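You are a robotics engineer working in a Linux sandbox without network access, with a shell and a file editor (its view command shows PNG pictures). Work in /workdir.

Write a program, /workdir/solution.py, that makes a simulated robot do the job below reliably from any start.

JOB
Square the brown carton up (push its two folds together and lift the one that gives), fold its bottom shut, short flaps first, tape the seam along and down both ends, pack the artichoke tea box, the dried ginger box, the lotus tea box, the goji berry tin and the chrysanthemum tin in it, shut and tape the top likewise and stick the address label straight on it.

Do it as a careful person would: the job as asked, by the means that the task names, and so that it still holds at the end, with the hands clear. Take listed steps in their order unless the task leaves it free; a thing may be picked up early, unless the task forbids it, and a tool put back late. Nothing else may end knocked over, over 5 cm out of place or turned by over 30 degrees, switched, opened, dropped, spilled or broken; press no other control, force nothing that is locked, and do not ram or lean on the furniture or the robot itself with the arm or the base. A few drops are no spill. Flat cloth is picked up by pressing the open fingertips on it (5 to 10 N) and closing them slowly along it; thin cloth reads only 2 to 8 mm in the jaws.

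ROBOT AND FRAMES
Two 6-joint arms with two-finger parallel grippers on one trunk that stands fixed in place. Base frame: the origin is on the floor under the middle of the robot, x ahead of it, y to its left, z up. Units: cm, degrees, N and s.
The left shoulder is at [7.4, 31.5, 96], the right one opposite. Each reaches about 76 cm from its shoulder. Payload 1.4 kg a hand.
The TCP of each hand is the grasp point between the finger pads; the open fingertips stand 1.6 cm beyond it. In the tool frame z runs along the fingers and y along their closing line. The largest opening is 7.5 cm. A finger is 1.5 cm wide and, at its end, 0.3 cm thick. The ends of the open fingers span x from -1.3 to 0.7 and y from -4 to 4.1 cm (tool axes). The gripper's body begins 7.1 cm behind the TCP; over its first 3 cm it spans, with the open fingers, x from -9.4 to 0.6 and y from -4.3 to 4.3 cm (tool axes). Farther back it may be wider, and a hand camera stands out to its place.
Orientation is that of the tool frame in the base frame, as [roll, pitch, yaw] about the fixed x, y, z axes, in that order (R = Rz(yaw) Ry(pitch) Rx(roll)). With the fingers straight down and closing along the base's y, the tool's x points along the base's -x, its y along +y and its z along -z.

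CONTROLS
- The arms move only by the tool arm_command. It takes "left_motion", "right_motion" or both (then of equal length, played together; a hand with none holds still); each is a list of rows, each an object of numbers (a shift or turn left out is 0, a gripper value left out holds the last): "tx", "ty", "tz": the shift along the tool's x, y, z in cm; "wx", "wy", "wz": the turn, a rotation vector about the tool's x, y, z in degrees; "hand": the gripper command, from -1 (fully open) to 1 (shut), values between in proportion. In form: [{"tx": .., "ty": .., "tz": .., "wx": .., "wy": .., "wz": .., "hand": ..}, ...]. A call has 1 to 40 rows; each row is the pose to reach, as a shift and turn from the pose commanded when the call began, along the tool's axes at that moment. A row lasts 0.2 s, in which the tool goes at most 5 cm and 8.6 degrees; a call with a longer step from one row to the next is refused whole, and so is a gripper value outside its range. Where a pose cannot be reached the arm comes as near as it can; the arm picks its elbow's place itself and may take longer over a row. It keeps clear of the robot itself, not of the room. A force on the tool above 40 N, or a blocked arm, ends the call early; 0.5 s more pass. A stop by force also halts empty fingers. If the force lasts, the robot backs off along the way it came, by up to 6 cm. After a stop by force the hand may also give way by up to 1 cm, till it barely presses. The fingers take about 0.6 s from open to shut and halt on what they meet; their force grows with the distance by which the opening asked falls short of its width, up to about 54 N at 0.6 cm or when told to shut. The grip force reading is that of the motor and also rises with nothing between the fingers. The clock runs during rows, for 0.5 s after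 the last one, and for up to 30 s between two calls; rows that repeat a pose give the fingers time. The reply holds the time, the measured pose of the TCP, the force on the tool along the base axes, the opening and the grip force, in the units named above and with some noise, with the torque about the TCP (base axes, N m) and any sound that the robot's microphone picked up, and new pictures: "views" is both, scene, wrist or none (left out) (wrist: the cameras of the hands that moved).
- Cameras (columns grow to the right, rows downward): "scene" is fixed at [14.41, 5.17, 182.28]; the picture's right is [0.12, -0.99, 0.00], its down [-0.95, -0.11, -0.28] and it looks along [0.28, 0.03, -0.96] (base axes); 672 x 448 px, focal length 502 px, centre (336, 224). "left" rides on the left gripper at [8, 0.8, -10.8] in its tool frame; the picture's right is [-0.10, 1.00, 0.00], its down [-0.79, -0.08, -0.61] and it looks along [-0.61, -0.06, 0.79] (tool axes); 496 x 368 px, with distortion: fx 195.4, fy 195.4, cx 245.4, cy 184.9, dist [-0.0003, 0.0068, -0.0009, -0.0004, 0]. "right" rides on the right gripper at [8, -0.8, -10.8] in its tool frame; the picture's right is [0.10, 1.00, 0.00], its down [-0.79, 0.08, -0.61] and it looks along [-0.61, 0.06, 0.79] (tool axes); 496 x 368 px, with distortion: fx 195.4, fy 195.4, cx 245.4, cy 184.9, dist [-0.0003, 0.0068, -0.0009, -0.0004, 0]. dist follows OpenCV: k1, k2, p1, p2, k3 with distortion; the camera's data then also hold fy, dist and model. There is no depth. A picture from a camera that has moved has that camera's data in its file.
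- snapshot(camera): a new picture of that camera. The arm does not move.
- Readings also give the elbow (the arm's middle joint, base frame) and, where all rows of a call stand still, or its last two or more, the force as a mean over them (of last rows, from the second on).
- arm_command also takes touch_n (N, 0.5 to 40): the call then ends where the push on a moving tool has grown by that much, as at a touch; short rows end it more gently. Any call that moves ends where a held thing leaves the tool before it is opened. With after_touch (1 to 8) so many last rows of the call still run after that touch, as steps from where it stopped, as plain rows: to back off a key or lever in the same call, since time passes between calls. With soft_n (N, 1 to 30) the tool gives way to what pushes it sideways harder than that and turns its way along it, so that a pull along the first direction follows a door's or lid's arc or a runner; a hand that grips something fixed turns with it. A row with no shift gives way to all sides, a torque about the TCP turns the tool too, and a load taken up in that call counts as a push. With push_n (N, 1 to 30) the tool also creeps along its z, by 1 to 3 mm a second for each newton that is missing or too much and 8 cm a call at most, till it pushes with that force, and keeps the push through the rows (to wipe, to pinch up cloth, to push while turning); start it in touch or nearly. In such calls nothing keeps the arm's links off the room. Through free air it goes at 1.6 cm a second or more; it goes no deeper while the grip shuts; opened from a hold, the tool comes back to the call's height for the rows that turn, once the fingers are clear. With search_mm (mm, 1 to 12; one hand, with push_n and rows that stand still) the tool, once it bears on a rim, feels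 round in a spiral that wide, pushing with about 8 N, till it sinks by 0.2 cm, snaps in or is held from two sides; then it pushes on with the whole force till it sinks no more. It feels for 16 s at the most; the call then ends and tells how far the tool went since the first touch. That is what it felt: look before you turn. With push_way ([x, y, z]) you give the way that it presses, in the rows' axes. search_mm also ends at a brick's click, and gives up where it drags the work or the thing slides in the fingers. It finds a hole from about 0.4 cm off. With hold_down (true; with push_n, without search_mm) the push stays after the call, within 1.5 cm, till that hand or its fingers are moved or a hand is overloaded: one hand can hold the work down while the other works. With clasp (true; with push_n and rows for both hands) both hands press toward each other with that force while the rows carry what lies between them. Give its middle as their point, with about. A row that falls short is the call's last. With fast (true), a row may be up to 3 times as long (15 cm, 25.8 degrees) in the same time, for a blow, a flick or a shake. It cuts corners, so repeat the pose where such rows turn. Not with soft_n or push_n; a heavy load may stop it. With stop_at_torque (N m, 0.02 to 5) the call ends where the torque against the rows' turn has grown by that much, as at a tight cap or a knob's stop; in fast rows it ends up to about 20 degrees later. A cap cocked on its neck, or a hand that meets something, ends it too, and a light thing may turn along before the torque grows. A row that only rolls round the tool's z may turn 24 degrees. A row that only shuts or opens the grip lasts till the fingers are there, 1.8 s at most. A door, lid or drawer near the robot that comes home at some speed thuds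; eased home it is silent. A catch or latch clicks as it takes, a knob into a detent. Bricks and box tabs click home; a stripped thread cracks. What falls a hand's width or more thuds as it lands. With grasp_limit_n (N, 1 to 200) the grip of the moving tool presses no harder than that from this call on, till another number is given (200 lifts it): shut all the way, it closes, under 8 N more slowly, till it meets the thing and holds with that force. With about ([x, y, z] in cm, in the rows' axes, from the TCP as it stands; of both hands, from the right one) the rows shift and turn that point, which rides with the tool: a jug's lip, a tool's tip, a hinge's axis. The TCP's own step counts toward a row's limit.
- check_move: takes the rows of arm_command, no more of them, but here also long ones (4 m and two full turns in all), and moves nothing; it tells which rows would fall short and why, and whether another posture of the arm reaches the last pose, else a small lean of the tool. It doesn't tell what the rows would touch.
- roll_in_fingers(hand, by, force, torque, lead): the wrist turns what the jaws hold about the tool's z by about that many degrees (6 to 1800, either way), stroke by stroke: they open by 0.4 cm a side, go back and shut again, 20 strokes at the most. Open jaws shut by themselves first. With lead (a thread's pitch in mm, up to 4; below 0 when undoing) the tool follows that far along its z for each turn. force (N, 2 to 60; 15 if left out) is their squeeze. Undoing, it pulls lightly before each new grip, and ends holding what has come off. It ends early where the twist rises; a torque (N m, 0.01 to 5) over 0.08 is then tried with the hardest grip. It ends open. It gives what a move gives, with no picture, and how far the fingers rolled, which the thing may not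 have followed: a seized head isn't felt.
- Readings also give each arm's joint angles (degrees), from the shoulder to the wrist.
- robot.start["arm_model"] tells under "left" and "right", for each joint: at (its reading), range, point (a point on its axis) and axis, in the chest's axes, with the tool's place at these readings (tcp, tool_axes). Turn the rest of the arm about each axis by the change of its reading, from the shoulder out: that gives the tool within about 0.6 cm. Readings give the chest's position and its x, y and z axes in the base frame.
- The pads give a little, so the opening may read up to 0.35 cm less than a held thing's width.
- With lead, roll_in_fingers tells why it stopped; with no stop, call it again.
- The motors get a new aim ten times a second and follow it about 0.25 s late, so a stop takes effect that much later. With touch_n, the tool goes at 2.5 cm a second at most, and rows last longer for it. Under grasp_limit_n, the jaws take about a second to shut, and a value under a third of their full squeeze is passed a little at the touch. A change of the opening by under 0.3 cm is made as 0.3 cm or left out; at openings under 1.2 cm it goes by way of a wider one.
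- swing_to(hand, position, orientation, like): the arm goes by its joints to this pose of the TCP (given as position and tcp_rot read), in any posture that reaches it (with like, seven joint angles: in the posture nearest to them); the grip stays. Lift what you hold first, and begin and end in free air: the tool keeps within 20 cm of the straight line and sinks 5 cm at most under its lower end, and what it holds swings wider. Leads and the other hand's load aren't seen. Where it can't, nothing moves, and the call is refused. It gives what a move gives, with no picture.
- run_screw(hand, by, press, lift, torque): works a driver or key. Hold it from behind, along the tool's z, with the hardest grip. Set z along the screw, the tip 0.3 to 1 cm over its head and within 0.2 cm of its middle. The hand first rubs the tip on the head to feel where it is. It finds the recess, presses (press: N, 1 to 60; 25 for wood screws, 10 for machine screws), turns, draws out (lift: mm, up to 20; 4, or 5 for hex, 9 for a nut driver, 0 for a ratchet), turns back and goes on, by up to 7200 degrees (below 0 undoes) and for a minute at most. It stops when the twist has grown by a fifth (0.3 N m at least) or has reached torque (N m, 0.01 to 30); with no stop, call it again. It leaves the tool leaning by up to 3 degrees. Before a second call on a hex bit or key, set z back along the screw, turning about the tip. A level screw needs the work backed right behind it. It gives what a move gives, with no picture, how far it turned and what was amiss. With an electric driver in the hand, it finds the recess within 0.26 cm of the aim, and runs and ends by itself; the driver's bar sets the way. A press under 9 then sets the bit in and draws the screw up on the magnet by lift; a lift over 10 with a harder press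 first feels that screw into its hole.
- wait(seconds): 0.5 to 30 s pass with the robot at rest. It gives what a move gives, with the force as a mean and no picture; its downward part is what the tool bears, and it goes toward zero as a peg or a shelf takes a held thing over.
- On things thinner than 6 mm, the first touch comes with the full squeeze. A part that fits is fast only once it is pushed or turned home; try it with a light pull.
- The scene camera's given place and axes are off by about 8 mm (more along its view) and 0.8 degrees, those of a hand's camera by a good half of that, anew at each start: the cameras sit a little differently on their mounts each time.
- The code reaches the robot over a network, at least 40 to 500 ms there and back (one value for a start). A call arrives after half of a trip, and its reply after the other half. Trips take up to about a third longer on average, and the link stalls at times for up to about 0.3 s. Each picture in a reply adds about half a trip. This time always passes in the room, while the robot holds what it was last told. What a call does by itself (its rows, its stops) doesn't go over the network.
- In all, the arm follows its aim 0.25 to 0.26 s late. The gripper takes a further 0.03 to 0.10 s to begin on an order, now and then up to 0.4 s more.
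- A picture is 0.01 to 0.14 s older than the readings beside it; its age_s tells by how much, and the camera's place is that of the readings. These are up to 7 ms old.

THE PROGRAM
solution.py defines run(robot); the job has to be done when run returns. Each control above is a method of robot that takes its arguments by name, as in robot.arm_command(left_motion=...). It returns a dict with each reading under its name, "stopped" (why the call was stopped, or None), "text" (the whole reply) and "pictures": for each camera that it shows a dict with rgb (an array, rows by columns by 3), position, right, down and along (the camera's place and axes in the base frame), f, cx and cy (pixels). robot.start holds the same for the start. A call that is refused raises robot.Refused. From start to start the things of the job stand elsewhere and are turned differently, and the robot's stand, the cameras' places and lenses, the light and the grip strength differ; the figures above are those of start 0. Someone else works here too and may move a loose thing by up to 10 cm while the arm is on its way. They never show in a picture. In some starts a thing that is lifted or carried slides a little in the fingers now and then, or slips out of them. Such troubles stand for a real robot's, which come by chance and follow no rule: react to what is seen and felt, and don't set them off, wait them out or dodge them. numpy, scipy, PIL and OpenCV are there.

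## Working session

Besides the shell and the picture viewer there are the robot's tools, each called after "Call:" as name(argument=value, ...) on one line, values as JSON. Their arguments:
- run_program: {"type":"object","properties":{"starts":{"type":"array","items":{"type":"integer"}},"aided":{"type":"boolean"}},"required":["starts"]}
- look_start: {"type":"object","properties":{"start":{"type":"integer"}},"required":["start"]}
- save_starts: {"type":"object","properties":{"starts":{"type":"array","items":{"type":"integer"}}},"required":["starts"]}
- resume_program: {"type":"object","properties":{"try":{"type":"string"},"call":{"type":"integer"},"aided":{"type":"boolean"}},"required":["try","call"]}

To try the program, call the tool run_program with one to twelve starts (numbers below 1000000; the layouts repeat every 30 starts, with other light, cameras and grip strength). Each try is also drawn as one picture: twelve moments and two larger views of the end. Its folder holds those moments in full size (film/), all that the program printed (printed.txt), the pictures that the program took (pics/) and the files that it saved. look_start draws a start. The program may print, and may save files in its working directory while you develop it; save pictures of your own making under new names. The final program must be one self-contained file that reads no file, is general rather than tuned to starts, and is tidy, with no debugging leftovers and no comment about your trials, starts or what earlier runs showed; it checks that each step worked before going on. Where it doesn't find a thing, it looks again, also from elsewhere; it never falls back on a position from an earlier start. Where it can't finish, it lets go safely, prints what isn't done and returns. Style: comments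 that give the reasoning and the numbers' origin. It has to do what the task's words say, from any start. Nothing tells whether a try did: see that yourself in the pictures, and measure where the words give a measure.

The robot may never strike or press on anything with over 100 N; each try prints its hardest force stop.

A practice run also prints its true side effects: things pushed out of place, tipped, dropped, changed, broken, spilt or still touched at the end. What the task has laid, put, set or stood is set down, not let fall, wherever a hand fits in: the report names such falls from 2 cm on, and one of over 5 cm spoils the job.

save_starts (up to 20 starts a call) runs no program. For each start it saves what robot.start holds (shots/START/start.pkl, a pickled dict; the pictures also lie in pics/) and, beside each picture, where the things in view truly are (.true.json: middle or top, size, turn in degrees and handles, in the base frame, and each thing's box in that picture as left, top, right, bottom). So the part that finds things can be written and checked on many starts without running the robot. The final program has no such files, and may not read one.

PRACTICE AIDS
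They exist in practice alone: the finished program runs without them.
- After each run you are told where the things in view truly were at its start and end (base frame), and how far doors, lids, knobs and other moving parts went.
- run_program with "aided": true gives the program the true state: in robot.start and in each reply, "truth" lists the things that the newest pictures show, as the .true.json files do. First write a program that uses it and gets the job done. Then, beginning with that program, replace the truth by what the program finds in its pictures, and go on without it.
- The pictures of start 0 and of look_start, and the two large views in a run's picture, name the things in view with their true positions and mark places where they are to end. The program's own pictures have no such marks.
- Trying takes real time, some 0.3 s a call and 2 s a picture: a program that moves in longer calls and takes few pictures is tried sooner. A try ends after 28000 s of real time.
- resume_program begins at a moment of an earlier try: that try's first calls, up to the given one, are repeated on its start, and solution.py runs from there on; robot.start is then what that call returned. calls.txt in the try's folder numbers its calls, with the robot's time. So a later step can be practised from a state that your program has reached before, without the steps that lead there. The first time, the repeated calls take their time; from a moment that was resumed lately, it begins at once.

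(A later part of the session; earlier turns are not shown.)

```bash
cd /workdir && sed -n 620,830p src/g_job.py; cat src/z_dev.py
```

```text
    def roller(self):
        return self.carton.rim.inv() @ self.eyes.place('tape gun').p

    def check_gun(self):
        self.check_held('tape gun')
        found = self.eyes.look_at_held('tape gun', 'scene', 'left')
        show_look(self, 'tape gun')  #D
        far, round_ = (self.world.places['tape gun'] @ GUN_GRIP).gap(Pose())
        if not found or far > 3 or round_ > 15:
            raise Trouble('the tape gun has slid in the fingers')

    def tape(self):
        """A short piece holds the flaps, so that the right hand can get out of the way of the whole strip."""
        if not self.flaps_held and not self.taped:
            self.fold_shut()
        if self.flaps_held or not self.check_tape():
            self.take_gun()
            if self.flaps_held:
                self.tack()
            self.lay_strip()
            self.put_back('tape gun')
            if not self.check_tape():
                raise Trouble('the tape does not cover the seam and both ends')

    def check_flaps(self):
        """The long flaps come up together, and the pictures may show it of only one."""
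        self.taped = min(self.flap('near'), self.flap('far')) > 72
        self.carton.set_flaps(90, *OUT)
        if not self.taped:
            raise Trouble('the tape does not hold the flaps')

    def too_low(self):
        """By how much the roller is lower than the joints tell; for when it bears on the top."""
        return np.clip(self.roller()[2] - TOP, -1, 2)

    def tack(self):
        arms, gun = self.arms, self.with_gun
        self.approach(left=self.gun_aloft(2, TOP + 4, 15))
        self.check_gun()
        arms.try_move(left=[gun(2, TOP + 3, 15), gun(2, TOP + 0.2, 15), gun(2, TOP + 0.5, 15, 0, 5)], speed=(8, 4, 4), rest=2)
        top = TOP + self.too_low()
        arms.try_move(left=[gun(9, top, 18, 1, 5), gun(9.4, top + 1, 18), gun(9.4, top + 13, 20), self.gun_aloft(9.4, TOP + 4, 20)],
                      speed=(4, 4, 8, 14))  # the tape tears on the blade once 12 cm hang free
        arms.move(right=[self.carton.rim @ pressing('far') + up * Z for up in (0, 5)], speed=5)
        self.flaps_held = False
        self.see(scan=['near', 'far'])
        self.check_flaps()

    def run_gun(self, stations, raised=0):
        poses = [self.with_gun(y, z + raised, lean, onward, down) for y, z, lean, onward, down, _ in stations]
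        last = [self.gun_aloft(END - 2, TOP + 4, 25)] * (stations is TAPE_LEFT)
        return self.arms.try_move(left=poses + last, speed=[station[-1] for station in stations] + [16] * len(last))

    def brace(self, before, stretch):
        way = [bracing(before), bracing(before, 1.5)] if before else []
        way += [bracing(stretch, 1.2), bracing(stretch, -0.3), bracing(stretch, 0, 10)]
        self.arms.move(right=[self.carton.rim @ pose for pose in way], speed=7)

    def lay_strip(self):
        """The first two stretches end with the roller on the top, which then bears the gun."""
        arms, before, raised = self.arms, None, 0
        self.approach(dict(right=0), left=self.gun_aloft(-3, TOP + 4, 12), right=self.carton.rim @ bracing('right', 3))
        self.check_gun()
        for stretch, stations in dict(right=TAPE_RIGHT, top=TAPE_TOP, left=TAPE_LEFT).items():
            self.brace(before, stretch)
            done, before = self.run_gun(stations, raised), stretch
            show(self, 'ran ' + stretch, f1(self.roller()))  #D
            self.check_held('tape gun')
            if not done or self.roller()[2] < TOP - 1.8:
                arms.try_move(left=[arms.pose('left') + 12 * Z, self.gun_aloft(0, TOP + 6, 20)], speed=10)  # tears the tape off
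                raise Trouble('the roller has left its way')
            raised = raised or self.too_low()
        arms.move(right=[self.carton.rim @ bracing('left', up) for up in (0, 3)], speed=8)

    def check_tape(self):
        """In turn each hand looks at its end wall; the scene camera sees the top past one or the other."""
        top, tails = np.array([(x, y, CARD / 2) for x in (-0.8, 0.8) for y in range(-10, 11, 2)]), []
        seam = np.full(len(top), np.nan)
        for side in ('right', 'left'):
            wall, rim = OUT[side] * (LONG / 2 + CARD), self.carton.rim
            self.approach(SHUT, ['near', 'far'], **{**REST, side: self.viewpoint(side, rim @ (wall - 2 * Z), rim.R @ OUT[side])})
            self.check_flaps()
            rim = self.carton.rim
            seam = np.fmax(seam, self.eyes.shows('orange', rim @ top, Z))
            tails.append(self.eyes.shows('orange', rim @ (wall + [(x, 0, -z) for x in (-0.6, 0.6) for z in (1, 2, 3)]), rim.R @ OUT[side]))
            note('  tail', side, ''.join('?' if v != v else '%d' % min(9, v * 10) for v in self.eyes.shows('orange', rim @ (wall + [(0, 0, -z) for z in np.arange(0.5, 8, 0.5)]), rim.R @ OUT[side])))  #D
        note('tape', *[''.join('?' if v != v else '%d' % min(9, v * 10) for v in like) for like in (seam, *tails[::-1])])  #D
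        return all((like < 0.3).mean() < 0.15 for like in (seam, *tails))

    # ------------------------------------------------------------ packing

    def pack_next(self):
        """The nearest first, as the hand reaches over its place for the others."""
        shoulder, places = self.arms.chain['left'].points[0], self.world.places
        self.taped = False
        name = min((name for name in GOODS if name not in self.packed), key=lambda name: norm(places[name].p - shoulder))
        if not self.in_carton(name):
            self.put_in(name, SLOTS['box' if GOODS[name] is BOX else 'tin'][sum(GOODS[other] is GOODS[name] for other in self.packed)])
        self.packed.append(name)
        del places[name]  # from here on it is hidden

    def way_to(self, name, pitch):
        """Across a box or a tin, from the easiest side. Out of reach, the hand comes a little
        askew, which the box follows as the fingers shut, and if need be it leans toward it."""
        pose, size = self.world.places[name], GOODS[name]
        yaws = np.add.outer((0, 180), (-20, -10, 0, 10, 20)).ravel() if size is BOX else range(0, 360, 15)
        ways = np.array([(yaw, lean) for yaw in yaws for lean in range(-30, 31, 5)])
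        grasps = [Pose(GRIP_UP * Z, turn(yaw * Z) @ turn(lean * X) @ tool(0, pitch)) @ Pose(PAD * (pitch == 0) * X) for yaw, lean in ways]
        leads = [[grasp @ Pose(-7 * Z) + 3 * Z, grasp + 4.5 * Z, grasp] for grasp in grasps]  # the camera looks along the fingers
        poses = [pose @ step for lead in leads for step in (*lead, lead[-1] + 7 * Z)]
        blocks = self.world.room(without=[name]) + list(self.carton.plates().values())
        eases = self.arms.ease('left', poses, blocks, hand_balls(size[1] + 1.6)).reshape(-1, 4).min(1)
        pick = int(np.argmax(np.minimum(eases, 1.5) - 0.04 * abs(ways[:, 1]) - 0.015 * abs(wrap(ways[:, 0], 180)) * (size is BOX)))
        note('grasp', name, ways[pick], 'ease %.1f' % eases[pick])  #D
        return leads[pick]

    def in_carton(self, name):
        x, y, z = self.carton.rim.inv() @ self.world.places[name].p
        return name in GOODS and abs(x) < WIDE / 2 and abs(y) < LONG / 2 and z < 0

    def put_in(self, name, slot):
        arms, world = self.arms, self.world
        arms.travel(right=REST['right'])
        grip = self.reach_for(name, 'left', 7.2, lambda: self.way_to(name, slot[2]))
        width = arms.grip('left', 0, grasp_limit_n=12)
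        if not 3.6 < width < 6.2:
            arms.grip('left', 7.2, grasp_limit_n=200)
            raise Trouble('the %s is not between the fingers' % name)
        show(self, 'grip', name)  #D
        self.hold(name, 'left', grip, beads(*np.outer((-1, 1), X) * (GOODS[name][0] - GRIPPED[name]) / 2, 2.9, 2))
        arms.try_move(left=arms.goal['left'] + 7 * Z, speed=10)
        self.check_held(name)
        self.approach(left=self.carton.rim @ packing(slot, OVER_FLAPS))
        self.check_held(name)
        rim = self.carton.rim
        arms.try_move(left=[rim @ packing(slot, up) for up in (OVER_FLAPS - 1, 11, 5)], speed=10)
        film(self); show(self, 'in', name)  #D
        arms.try_move(left=rim @ packing(slot, -0.4), speed=5, rest=1)
        show(self, 'set', name)  #D
        self.release(name, rim @ Pose([slot[0], slot[1], FLOOR + BOX[2] / 2], turn(90 * Z)))
        arms.grip('left', max(arms.width('left'), GRIPPED[name]) + 0.8, grasp_limit_n=200)
        arms.try_move(left=[rim @ packing(slot, up) for up in (5, 11, OVER_FLAPS)], speed=12)
        self.eyes.look_at(name, 'scene', 'left', within=5); show_look(self, name); show(self, 'out', name)  #D

    # ------------------------------------------------------------ the label

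    def way_to_label(self):
        blocks = self.world.room(without=['address label', 'label feeder']) + list(self.carton.plates().values())
        poses = [self.world.places['address label'] @ (grip + shift) for grip in LABEL_GRIPS for shift in (0 * X, -4 * X, 8 * Z - 4 * X)]
        eases = self.arms.ease('right', poses, blocks, hand_balls(3)).reshape(-1, 3).min(1)
        note('grasp label', int(np.argmax(np.minimum(eases, 1.5))), 'ease %.1f' % eases.max())  #D
        return [LABEL_GRIPS[int(np.argmax(np.minimum(eases, 1.5)))] - back * X for back in (4.5, 2, 0)]

    def take_label(self):
        arms, name = self.arms, 'address label'
        arms.travel(left=REST['left'])
        grip = self.label_grip = self.reach_for(name, 'right', 3.5, self.way_to_label)
        label = self.world.places[name]
        arms.grip('right', 0)
        show(self, 'label', name)  #D
        arms.try_move(right=[label @ (grip + shift) for shift in ((-0.5, 0, 1.5), (-2, 0, 5), (-4, 0, 9))], speed=5)
        self.hold(name, 'right', tilted(grip, 102), np.vstack([beads((-4, y, 0), (4.5, y, 0), 2, 3) for y in (-2, 2)]))  # it droops by 12 degrees
        self.eyes.doubt(name, (0.5, 0.5, 0.5, 8, 0, 3))
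        show(self, 'peeled', name)  #D
        self.eyes.take('scene', 'right')
        bare = self.eyes.shows('dark', label @ np.array([(x, y, 0) for x in (1, 3, 5) for y in (-2.5, 0, 2.5)]), Z)
        note('feeder', bare.round(1))  #D
        if (bare > 0.5).sum() < 3 <= (bare < 0.5).sum():
            self.release(name, label)
            raise Trouble('the label is still on the feeder')

    def stick_label(self):
        """The label clings to the lower finger, so the left hand holds it down while that one draws out."""
        arms, name = self.arms, 'address label'
        if name not in self.world.holder:
            self.take_label()
        grip = self.label_grip
        self.approach(dict(left=0), left=self.carton.rim @ smoothing(9, 0, 7), right=self.carton.rim @ labelling(grip, 10))
        rim = self.carton.rim
        show(self, 'over', name)  #D
        arms.try_move(right=[rim @ labelling(grip, up) for up in (4, 2, 1, 0)], speed=5)
        film(self, 'scene', 'left'); show(self, 'down', name)  #D
        arms.try_move(left=[rim @ smoothing(3, 0, 3), rim @ smoothing(3, 0), rim @ smoothing(3, 0, 0, 6)], speed=6, rest=2)
        show(self, 'held', name)  #D
        arms.try_move(right=rim @ labelling(grip, 0.5), opening=dict(right=1.2), rest=2)
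        arms.try_move(right=[rim @ Pose(shift) @ labelling(grip, 0.5) for shift in ((0, -3, 0.2), (0, -6, 1.5), (0, -8, 6))], speed=4)
        self.release(name, rim @ LABEL_PLACE)
        arms.try_move(left=[rim @ smoothing(3, 0), rim @ smoothing(3, 0, 4)], speed=8)
        film(self, 'scene', 'left', 'right'); show(self, 'free', name)  #D

    def smooth_label(self):
        """By dabs: a rubbing fingertip would drag the carton along."""
        arms, name = self.arms, 'address label'
        self.approach(SHUT, left=self.carton.rim @ smoothing(3, 0, 5), right=REST['right'])
        rim = self.carton.rim
        arms.move(left=[rim @ smoothing(*dab, up, force) for dab in DABS for up, force in ((1.2, 0), (0, 6), (0, 6), (1.2, 0))], speed=8)
        show(self, 'smoothed', name)  #D
        arms.move(left=rim @ smoothing(0, 0, 8))
        self.approach(**REST)
        self.world.places[name] = self.carton.rim @ LABEL_PLACE
        found = self.eyes.look_at(name, *CAMERAS, within=5)
        show_look(self, name)  #D
        off, crooked = (self.carton.rim @ LABEL_PLACE).gap(self.world.places[name])
        note('label off %.1f crooked %.1f' % (off, crooked), found)  #D
        if not found or off > 3 or crooked > 8:
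            raise Trouble('the label does not lie straight on the carton')


def pack_state(job):
    a, w, e = job.arms, job.world, job.eyes
    def plain(v):
        if isinstance(v, Pose): return ('Pose', v.p, v.R, v.push)
        if isinstance(v, Carton): return ('Carton', {k: plain(x) for k, x in vars(v).items()})
        if isinstance(v, dict): return {k: plain(x) for k, x in v.items()}
        if isinstance(v, list): return [plain(x) for x in v]
        return v
    d = dict(T=DEV['T'], model={k: DEV['start'][k] for k in ('arm_model', 'chest position')},
             arms={k: getattr(a, k) for k in ('aim', 'goal', 'fault', 'adrift', 'load', 'held', 'read', 'reply')}, world=vars(w),
             eyes={k: getattr(e, k) for k in ('casts', 'mount', 'skew', 'slots', 'cov', 'postures')},
             job={k: v for k, v in vars(job).items() if k not in ('arms', 'world', 'eyes')})
    d['arms']['reply'] = {k: v for k, v in a.reply.items() if k not in ('pictures', 'truth')}
    return dict(n=DEV['n'], blob=base64.b64encode(zlib.compress(pickle.dumps(plain(d)))).decode())
def open_state(s):
    def rich(v):
        if isinstance(v, tuple) and v and isinstance(v[0], str) and v[0] == 'Pose': p = Pose(v[1], v[2]); p.push = v[3]; return p
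        if isinstance(v, tuple) and v and isinstance(v[0], str) and v[0] == 'Carton': c = Carton(None); vars(c).update(rich(v[1])); return c
        if isinstance(v, dict): return {k: rich(x) for k, x in v.items()}
        if isinstance(v, list): return [rich(x) for x in v]
        return v
    return dict(rich(pickle.loads(zlib.decompress(base64.b64decode(s['blob'])))), n=s['n'])
class Resumed:
    def __init__(s, robot, d): s._r = robot; s.start = dict(d['arms']['reply'], **d['model'])
    def __getattr__(s, k): return getattr(s._r, k)
def resumed_job(robot, d):
    robot = Resumed(robot, d); init = Eyes.__init__
    Eyes.__init__ = lambda s, robot, arms, world: vars(s).update(robot=robot, arms=arms, world=world, views=[], seen={}, left_out=set())
    job = Job(robot); Eyes.__init__ = init
    for k in ('arms', 'world', 'eyes'): vars(getattr(job, k)).update(d[k])
    vars(job).update(d['job']); DEV.update(n=d['n'], T=d['T'], start=robot.start)
    return job
def run(robot):
    R = min(RESUME, key=lambda r: abs(r['clock'] - robot.start['clock']) + norm(vec(*r['right']) - robot.start['right_position'])) if robot.start['clock'] > 1 else None
    if R: job = resumed_job(robot, open_state(R['state'])); note('resumed', R['run'], 'clock %.1f, was %.1f' % (robot.start['clock'], R['clock']))
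    else: DEV['start'] = robot.start; job = Job(robot)
    if fake(robot): robot.job = job
    t0 = time.process_time()
    try:
        for k, (name, step) in enumerate(job.steps()):
            if R and k < R['step']: continue
            if k >= globals().get('STOP', 99): break
            job.arms.wait(0.5); r = job.arms.reply
            dump(step=k, name=name, clock=r['clock'], right=r['right_position'], state=pack_state(job))
            note('== %d %s: call %d, clock %.0f, cpu %.1f' % (k, name, DEV['n'], r['clock'], time.process_time() - t0)); job.attempt(step)
        job.arms.wait(0.5); r = job.arms.reply
        dump(step=k if k >= globals().get('STOP', 99) else k + 1, name='end', clock=r['clock'], right=r['right_position'], state=pack_state(job))
        note('== end: call %d, clock %.0f, cpu %.1f' % (DEV['n'], job.arms.reply['clock'], time.process_time() - t0))
    except Trouble as e:
        note('GAVE UP', e, 'clock %.0f' % job.arms.reply['clock'])
        if fake(robot): raise
    except Exception:
        import traceback; note(traceback.format_exc()[-1500:])
        if fake(robot): raise
```

```bash
cd /workdir && cat src/f_poses.py src/d_things.py
```

```text
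# ---------------------------------------------------------------- how the hands stand for each piece of work
# Each pose is given in the axes of what is worked on. The leans are those that keep the joints
# off their ends and the hand's body and camera off the flaps.

def tips(point, R, force=(0, 0, 0), at=None):
    return tip_at(vec(*point), R).pushing(force, at)


def dragging(floor, side, up=0):
    """A fingertip on the flat carton, near each end of its upper layer. Far out the hand has to
    point ahead; near the robot its camera would then meet the base plate."""
    pitch = np.interp(floor.p[0], [35, 45], [0, 15])
    if side == 'left':
        return floor @ tips((2.5, 7, 0.85 + up), tool(0, pitch, -15))
    return floor @ tips((2.5, -19, 1.2 + up), tool(20, pitch, 15))


LEFT_FOLD, RIGHT_FOLD = vec(0, 11.26, 0.15), vec(0, -26.8, 0.4)  # fingertips against the flat carton's folds
SPACER = 1.45  # with this opening and the outer finger on the table, the inner one meets the right fold halfway up


def at_left_fold(point, push=0, down=0):
    return tips(point, tool(0, 8, -21), (0, -push, -down))


def at_right_fold(point, shear=FLAT, push=0, down=0, pitch=12):
    """The right fold swings about the far end of its wall."""
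    return tips(point + WIDE * vec(0, cos(FLAT) - cos(shear), sin(shear) - sin(FLAT)), tool(0, pitch, 24), (0, push, -down))


def lifting(tilt, flap, along=4.5, hand=None, reach=0):
    """The right hand on the flap of the lying carton's upper wall, seen from the edge that the
    carton stands up about. The flap points at the robot (0) or up (90)."""
    hand = flap if hand is None else hand
    point = turn(tilt * Y) @ vec(-reach, 0, WIDE + 1.5 * CARD) + along * vec(-cos(flap), 0, sin(flap))
    return tips(point, frame(vec(cos(hand), 0, -sin(hand)) * cos(30) + Y * sin(30), -vec(sin(hand), 0, cos(hand))))


def hanging(reach):
    """How the carton is lifted clear: the tilt at which the hand is right over the edge, and how far beyond the edge's
    final place that should be. Once clear it swings to 75 degrees, which takes the edge back toward the robot."""
    return math.degrees(math.atan2(reach, WIDE + 1.5 * CARD)), 0.75 * (WIDE * sin(75) - reach * cos(75))


def folding_short(side, angle, force=0, off=0):
    """A shut hand pushing a short flap (rim axes). Deeper in, it pushes nearer the hinge."""
    lean = 21 - angle / 11
    R = turn(-lean * X) @ tool(0, 33) if side == 'left' else turn(lean * X) @ tool(90, 20)
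    along = max(4.6, 5.8 - 0.65 * (angle / 90) ** 2)
    return tips(on_flap(side, angle, along, 0.5 + off), R, -force * flap_normal(side, angle))


def holding_short(up=0, force=0):
    """The open left hand leans so that one fingertip presses the right flap down and the flank
    of the other the left flap. That spans 9.8 cm, and the gap between the flaps is 7.2."""
    R = turn(-25 * X) @ tool(0, 32)
    return Pose(vec(3.2, -5, up - 0.4) - R @ vec(0, -4.05, 1.6), R).pushing(-force * Z)


BOTH = 3.2  # the opening with which one hand holds both long flaps


def rolling(wall, angle, back=0, force=(0, 0, 0), hand=None, opening=CARD):
    """A hand that pinches a flap and turns with it, so that nothing shoves the carton: the left one for the
    short flaps, the right one from the end for the long flaps (low for the near one, to pass the end of the
    far one). If it turns less than the flap (hand), it is open and only its outer finger bears on the flap."""
    hand = angle if hand is None else hand
    if wall in ('near', 'far'):
        upright, along = tool(90, 66 if wall == 'near' else 55), -(8 + back / 2) * Y
    else:
        upright, along = tool(0, 33), (1 - back / 2) * X
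    face = on_flap(wall, angle, 5.7 + back, CARD / 2 + 0.3 * sin(angle - hand))
    return tips(face - opening / 2 * flap_normal(wall, hand) + along, turn(hand * np.cross(OUT[wall], Z)) @ upright, force)


def pressing(wall, angle=90, force=0):
    return rolling(wall, angle, 0, -force * flap_normal(wall, angle), 0, BOTH)


def holding_near(up=0, force=0):
    return tips((-2.2, 3, 0.45 + up), tool(0, 50), -force * Z)


# The right hand holds the carton against the gun by friction. Near a corner it would be a mere pivot, so it presses
# as nearly in line with the roller as there is room for, and pushes a little against it: (x, y, push along y).
BRACES = dict(right=(3.8, -7.5, -2), top=(5.5, -8, 0), left=(0.5, -7, 3))


def bracing(stretch, up=0, force=0):
    """The shut hand comes from the far side of the seam, spun so that its wedge points away from the gun."""
    x, y, against = BRACES[stretch]
    return tips((x, y, 0.35 + up), tool(116, 70, 0, 45), (0, against * bool(force), -force))


GUN_GRIP = Pose([-18.5, 3.1, -1], frame([sin(10), 0, -cos(10)], -Y))  # the left hand in the gun's axes


def gun_over(y, z, lean):
    """The gun with its roller over the seam (rim axes); it lays tape toward +y, and the handle leans that way."""
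    along = -Z * cos(lean) - Y * sin(lean)
    return Pose([0, y, z], np.column_stack([along, np.cross(-X, along), -X]))


TOP, END = CARD / 2 + ROLLER_R, LONG / 2 + CARD + ROLLER_R  # the roller's middle on the top and on an end wall
TAIL = -5.5  # how far the tape goes down each end, as on the instruction board
# The roller's way as (y, z, lean, push along y, push down, speed). So soft an arm cannot press round a corner, so the
# roller takes both in the air. The blade cuts if the handle leans far back from the normal of what the roller bears on,
# so the gun lies down before the left corner. It leans over the right corner as far as its side plate allows.
def tape_way(A=8, P=5.5, LEAN=86, PUSH=7, WIDE_=1.2, tilt=False):
    global TAPE_RIGHT, TAPE_TOP, TAPE_LEFT
    TAPE_RIGHT = [(-LONG / 2, TOP + 2.5, 12, 0, 0, 16), (-END - 2, TOP + 1.5, A, 0, 0, 10), (-END - 2, TAIL + 1, A, 0, 0, 12),
                  (-END, TAIL + 1, A, 0, 0, 3), (-END, TAIL + 1, A, P, 0, 4), (-END, -0.8, A, P, 0, 4),
                  (0.6 - END, TOP + 1.2, A, 0, 0, 5), (-10.4, TOP + 1, 10, 0, 0, 6), (-10, TOP, 10, 0, 6, 5)]
    TAPE_TOP = [(-5, TOP, 12, 1, 6, 5), (2, TOP, 22, 1, 6, 6), (5, TOP, 36, 1, 6, 8), (8, TOP, 52, 0.5, 6, 8)]
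    TAPE_LEFT = [(9, TOP, 68, 0, 5, 8), (10, TOP, 76, 0, 0, 8), (END + WIDE_, TOP, LEAN - 2, 0, 0, 8), (END + WIDE_, -1.2, LEAN, 0, 0, 8),
                 (END, -1.2, LEAN, -PUSH, 0, 5), (END, TAIL, LEAN, -PUSH, 1.5, 4), (END, TAIL - 0.2, LEAN, -PUSH, 1.5, 0.5),
                 *([(END, TAIL, 48, -4, 1, 8), (END + 2.5, TAIL, 45, 0, 0, 8)] if tilt else [(END + 2.5, TAIL, LEAN, 0, 0, 8)]), (END + 3, 7, 45, 0, 0, 16)]


tape_way()


def aloft(hand):
    """Held level, the gun bends the wrist by 8 degrees, and at the end of a call the robot may take
    that for a blocked arm. So in free air the hand dips (rim axes), which shortens the gun's lever by a third."""
    return Pose(hand.p - [6, 0, 3], turn(35 * Y) @ hand.R)


CLASPS = dict(left=(1, 38, 25, 45), right=(-1, 40, 60, 120))


def clasping(side, force=0, off=0):
    """A fingertip against an end wall, seen from the point midway between the hands. The rest
    of the hand stays beyond the wall's plane, so that the carton can turn past it."""
    sign, lean, swing, spin = CLASPS[side]
    back = vec(-cos(swing), 0, sin(swing))
    R = frame(-sign * Y * sin(lean) - back * cos(lean), np.cross(back, Y)) @ turn(spin * Z)
    return tips(sign * (LONG / 2 + CARD + 0.3 + off) * Y, R, -sign * force * Y)


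# The clasp lies this far from the far wall and over the table: level with the carton's centre of
# gravity and 4.5 cm on this side of it, so that the lifted carton tips away by its own weight.
CLASP_BACK, CLASP_UP = 12.4, 11.6


def laying_down(start, end):
    """The point between the hands while they lift the standing carton, tip it and let it down on its far wall."""
    first = start @ Pose([WIDE / 2 + CARD - CLASP_BACK, 0, CLASP_UP])
    foot = end @ Pose(-(HIGH / 2 + FLAP) * X)
    arc = [foot @ Pose(turn(tilt * Y) @ vec(-CLASP_BACK, 0, CLASP_UP) + up * Z, turn(hands * Y))
           for tilt, hands, up in ((35, 42, 2.4), (45, 44, 0.6), (55, 44, 0), (67, 44, 0), (79, 44, 0), (90, 44, 0))]
    middle = first.toward(arc[0], 0.4)
    return [first, first + 1.5 * Z, middle + (arc[0].p[2] - 1.5 - middle.p[2]) * Z] + arc


FLOOR = 1.5 * CARD - HIGH  # of the upright carton, below its rim
# Places in the carton as (x, y, pitch), in two rows. The hand is 20 cm long in a 22 cm opening,
# so it reaches the ends pitched, with its camera toward the middle.
SLOTS = {'box': [(3.5, 6, 35), (3.5, -6, 35), (-3.5, 6.4, 35)], 'tin': [(-3.5, -0.3, 0), (-3.5, -7.2, 37)]}
GRIP_UP = 0.8  # the TCP over the middle of a thing
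PAD = 0.6  # the middle of an upright finger's pad lies this far beside the TCP
OVER_FLAPS = HIGH + FLAP + 1


def packing(slot, up=0):
    """The hand comes down in the middle. Below, it leans so that its outer finger runs along the wall
    and the wrist's motor keeps off the far flap."""
    x, y, pitch = slot
    share = np.interp(up, [5, 11], [1, 0])
    lean = share * (12 if x > 0 else -8) + np.interp(up, [11, OVER_FLAPS], [0, 14])
    return Pose([share * x, y, FLOOR + BOX[2] / 2 + GRIP_UP + 0.3 + up], turn(-lean * Y) @ tool(90 * np.sign(y), pitch))


# The right hand's ways to pinch the label, in the label's axes, the most level first. It overhangs the feeder's peel plate by 2.4 cm.
PINCHED = 1.5
LABEL_GRIPS = [tip_at(vec(PINCHED - LABEL[0] / 2, 0, 0.2), tool(yaw, pitch, 0, 90)) for pitch in (66, 58, 50) for yaw in (0, 12, -12, 24, -24)]
LABEL_PLACE = Pose([3.1, 0, CARD / 2], turn(90 * Z))  # beside the seam and along it (rim axes), as on the instruction board


def tilted(grip, pitch):
    """The same grip with the fingers turned to another pitch about the pinch."""
    pinch = Pose((PINCHED - LABEL[0] / 2) * X)
    return pinch @ Pose(R=turn((math.degrees(math.acos(-grip.R[2, 2])) - pitch) * Y)) @ pinch.inv() @ grip


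def labelling(grip, up):
    """The hand that holds the label's near end so far over its place, while the far end lies there."""
    free = LABEL[0] - PINCHED
    return LABEL_PLACE @ (tilted(grip, 64) + (free - math.sqrt(free ** 2 - min(up, 4) ** 2), 0, 0.5 + up))


DABS = [(3, 0), (0, 0), (-4.3, 0), (-4.3, 2.4), (0, 2.4), (4.3, 2.4), (4.3, -2.4), (0, -2.4), (-4.3, -2.4)]  # from the middle outward


def smoothing(along, across, up=0, force=0):
    """The shut left hand on the label."""
    return tips(LABEL_PLACE @ vec(along, across, 0.3 + up), tool(0, 30, -12), -force * Z)


# ---------------------------------------------------------------- the things (sizes in cm)

TABLE = 74.0
LONG, WIDE, HIGH, FLAP, CARD = 22.0, 15.0, 10.1, 7.6, 0.35  # the carton: inside length and width, walls, flaps, card
SPRUNG = 52  # degrees that a folded long flap keeps when it is let go
FLAT = 2  # degrees between the walls of the flat carton
OUT = dict(near=-X, left=Y, far=X, right=-Y)  # its walls, as it stands before the robot
ENDS = dict(upper=1, lower=-1)


def spot(x, y, yaw):
    return Pose([x, y, TABLE], turn(yaw * Z))


def yaw_of(pose):
    return heading(pose.R[:, 0])


def hinge(wall):
    """Where a flap turns, seen from the middle of the rim. The short flaps lie one card lower."""
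    return OUT[wall] * (WIDE + CARD) / 2 if wall in ('near', 'far') else OUT[wall] * (LONG + CARD) / 2 - CARD * Z


def on_flap(wall, angle, along, off=0):
    """A point so far along a flap that is folded in by an angle, and so far off its middle plane."""
    return hinge(wall) + along * (Z * cos(angle) - OUT[wall] * sin(angle)) + off * flap_normal(wall, angle)


def flap_normal(wall, angle):
    return OUT[wall] * cos(angle) + Z * sin(angle)


class Carton:
    """The carton as twelve plates. Its own axes: x across, y along the seam, z to the upper end.
    While it lies, that end points at the robot and the far wall is on top."""

    def __init__(self, place, lying=True, shear=FLAT):
        self.place, self.lying, self.shear = place, lying, shear
        self.flaps = {(end, wall): 0.0 for end in ENDS for wall in OUT}

    def copy(self, **changes):
        twin = Carton(self.place, self.lying, self.shear)
        twin.flaps = dict(self.flaps)
        vars(twin).update(changes)
        return twin

    @property
    def shut(self):
        """With one end folded shut it cannot shear."""
        return 90 in self.flaps.values()

    @property
    def pose(self):
        if self.lying:
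            return self.place @ Pose((CARD + WIDE / 2 * sin(self.shear)) * Z, turn(-90 * Y))
        return self.place + (HIGH / 2 + (CARD / 2 if self.flaps['lower', 'near'] else FLAP)) * Z

    @property
    def rim(self):
        return self.pose @ Pose(HIGH / 2 * Z)

    def rim_at(self, wall):
        """The rim's axes as one wall has them: an end wall turns with the shear."""
        middle = Pose(OUT[wall] * LONG / 2)
        return self.rim @ middle @ Pose(R=turn((self.shear - 90) * (wall in SIDES) * Z)) @ middle.inv()

    @property
    def floor(self):
        """Under the middle of the wall that it lies on."""
        return self.place @ Pose(WIDE / 2 * cos(self.shear) * Y)

    def set_flaps(self, angle, *walls):
        self.flaps.update({('upper', wall): angle for wall in walls})

    def turn_over(self):
        """Name its parts anew once it lies with the other end toward the robot."""
        mirror = dict(near='far', far='near', left='left', right='right')
        self.flaps = {(end, wall): self.flaps['lower' if end == 'upper' else 'upper', mirror[wall]] for end, wall in self.flaps}
        self.lying = True

    def plates(self):
        """Each wall and flap as a block whose x is its outward normal."""
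        slant = vec(sin(self.shear), -cos(self.shear), 0)
        plates, pose = {}, self.pose
        for wall, out in OUT.items():
            if wall in ('near', 'far'):
                normal, middle, size, width = out, out[0] * slant * WIDE / 2, (CARD, LONG, HIGH), LONG
            else:
                normal, middle, size, width = out[1] * np.cross(Z, slant), out * LONG / 2, (CARD, WIDE, HIGH - 2 * CARD), WIDE - 2 * CARD
            own = pose @ Pose(middle + normal * CARD / 2, np.column_stack([normal, np.cross(Z, normal), Z]))
            plates[wall] = Block(own, size)
            for end, sign in ENDS.items():
                fold = Pose(sign * size[2] / 2 * Z, turn(-sign * self.flaps[end, wall] * Y))
                plates[end, wall] = Block(own @ fold @ Pose(sign * FLAP / 2 * Z), (CARD, width, FLAP))
        return plates

    def as_seen(self):
        """The same with one lid for the flaps of an end that is shut, as its seam hardly shows."""
        plates = self.plates()
        for end, sign in ENDS.items():
            if all(self.flaps[end, wall] == 90 for wall in OUT):
                plates = {key: plate for key, plate in plates.items() if key[0] != end}
                plates[end] = Block(self.pose @ Pose(sign * HIGH / 2 * Z), (WIDE + 2 * CARD, LONG + CARD, CARD))
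        return plates

    def points(self):
        """Points all over it, as balls of no size."""
        grid = np.array([(0, a, b) for a in np.linspace(-1, 1, 5) for b in (-1, 1)])
        return np.vstack([np.c_[plate.pose @ (grid * plate.half), np.zeros(len(grid))] for plate in self.plates().values()])


# The tape gun's axes: from the middle of its roller, x away from the handle, y toward the roll, z along the roller.
ROLLER_R, GUN_HALF = 1.25, 2.9
GUN_BLOCKS = [((-10.5, 5.9, 0), (10.6, 10.6, 5.8)), ((-2.1, 0.9, 0), (6.8, 4.4, 5.8)), ((-23, 3.1, 0), (13, 2.4, 3))]
GUN_BALLS = np.vstack([beads((0, 0, -1.6), (0, 0, 1.6), ROLLER_R, 2), beads((-3, 1, -1.2), (-3, 1, 1.2), 1.7, 2),
                       beads((-17, 3.1, 0), (-28.5, 3.1, 0), 1.6, 5),
                       [(-10.4 + 2.4 * cos(a), 6 + 2.4 * sin(a), 0, 3) for a in range(0, 360, 60)]])
GUN_WEIGHT, GUN_BALANCE = 4.9, vec(-15.5, 3.8, 0)

BOX, TIN = vec(7.8, 4.6, 4.0), vec(5.3, 5.3, 4.0)
GOODS = {'artichoke tea box': BOX, 'dried ginger box': BOX, 'lotus tea box': BOX, 'goji berry tin': TIN, 'chrysanthemum tin': TIN}
GRIPPED = {'tape gun': 2.2, 'address label': 0, **{name: size[1] for name, size in GOODS.items()}}  # the opening that holds each
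BOARD_TOP = TABLE + 0.8  # the goods stand on a cutting board

# The label's axes: from its middle, x along it into the feeder.
LABEL = vec(11.4, 7.6, 0.04)
LABEL_TOP = TABLE + 7.5
FEEDER, FEEDER_PLACE = vec(10.7, 11.9, 7.3), Pose([2.95, 0, -3.85])

# The table's axes start at its near left corner, and the instruction board's under the middle of its foot.
TABLE_OUTLINE = [(0, 0), (0, -84.4), (32.3, -105.2), (59.8, -105.2), (59.8, 0)]
BOARD, BOARD_LEAN = vec(0.3, 42.2, 30.4), Pose(R=turn(29 * Y)) @ Pose(15.2 * Z)

# What to keep clear of, as (pose, size) in each thing's axes. With the table go the ornament on it and the water cooler beside it.
BLOCKS = {'table': [(Pose([50, -15, 3]), (18, 20, 8)), (Pose([49, -12, 6]), (11, 12, 12)), (Pose([50, 20, 6]), (45, 34, 90))],
          'instruction board': [(BOARD_LEAN, BOARD + 1)],
          'tape gun': [(Pose(middle), size) for middle, size in GUN_BLOCKS],
          'label feeder': [(Pose(-0.4 * X), FEEDER + [1, 0, 0.4])],
          'address label': [(Pose(), LABEL + 0.4 * Z)],
          **{name: [(Pose(), size)] for name, size in GOODS.items()}}
ROBOT = [Block(Pose([4.5, 0, 87]), (24, 84, 5)), Block(Pose([0, 0, 120]), (8, 8, 70))]  # its base plate and camera mast


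class World:
    """Where everything was last seen or put."""

    def __init__(self):
        self.carton = None
        self.places = {}  # of the other things, by name
        self.holder = {}  # the hand that holds a thing; its place is then in that tool's frame

    def room(self, without=()):
        """What stands on and around the table, but for the carton."""
        return ROBOT + [Block(place @ pose, size) for name, place in self.places.items()
                        if name not in without and name not in self.holder for pose, size in BLOCKS[name]]

    def table(self):
        return Block(self.places['table'] @ Pose([30, -52, -2]), (60, 104, 4))

    def obstacles(self):
        if not self.carton:  # nothing is known yet, but nothing on the table is higher than this
            return ROBOT + [Block(Pose([60, 0, TABLE]), (80, 130, 16))]
        return self.room() + [self.table()] + list(self.carton.plates().values())

    def from_edge(self, points):
        """How far points lie inside the table's near edge and its cut right corner."""
        x, y, _ = np.moveaxis(self.places['table'].inv() @ points[..., :3], -1, 0)
        return np.minimum(x, (y + 84) * cos(32) + x * sin(32))
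```

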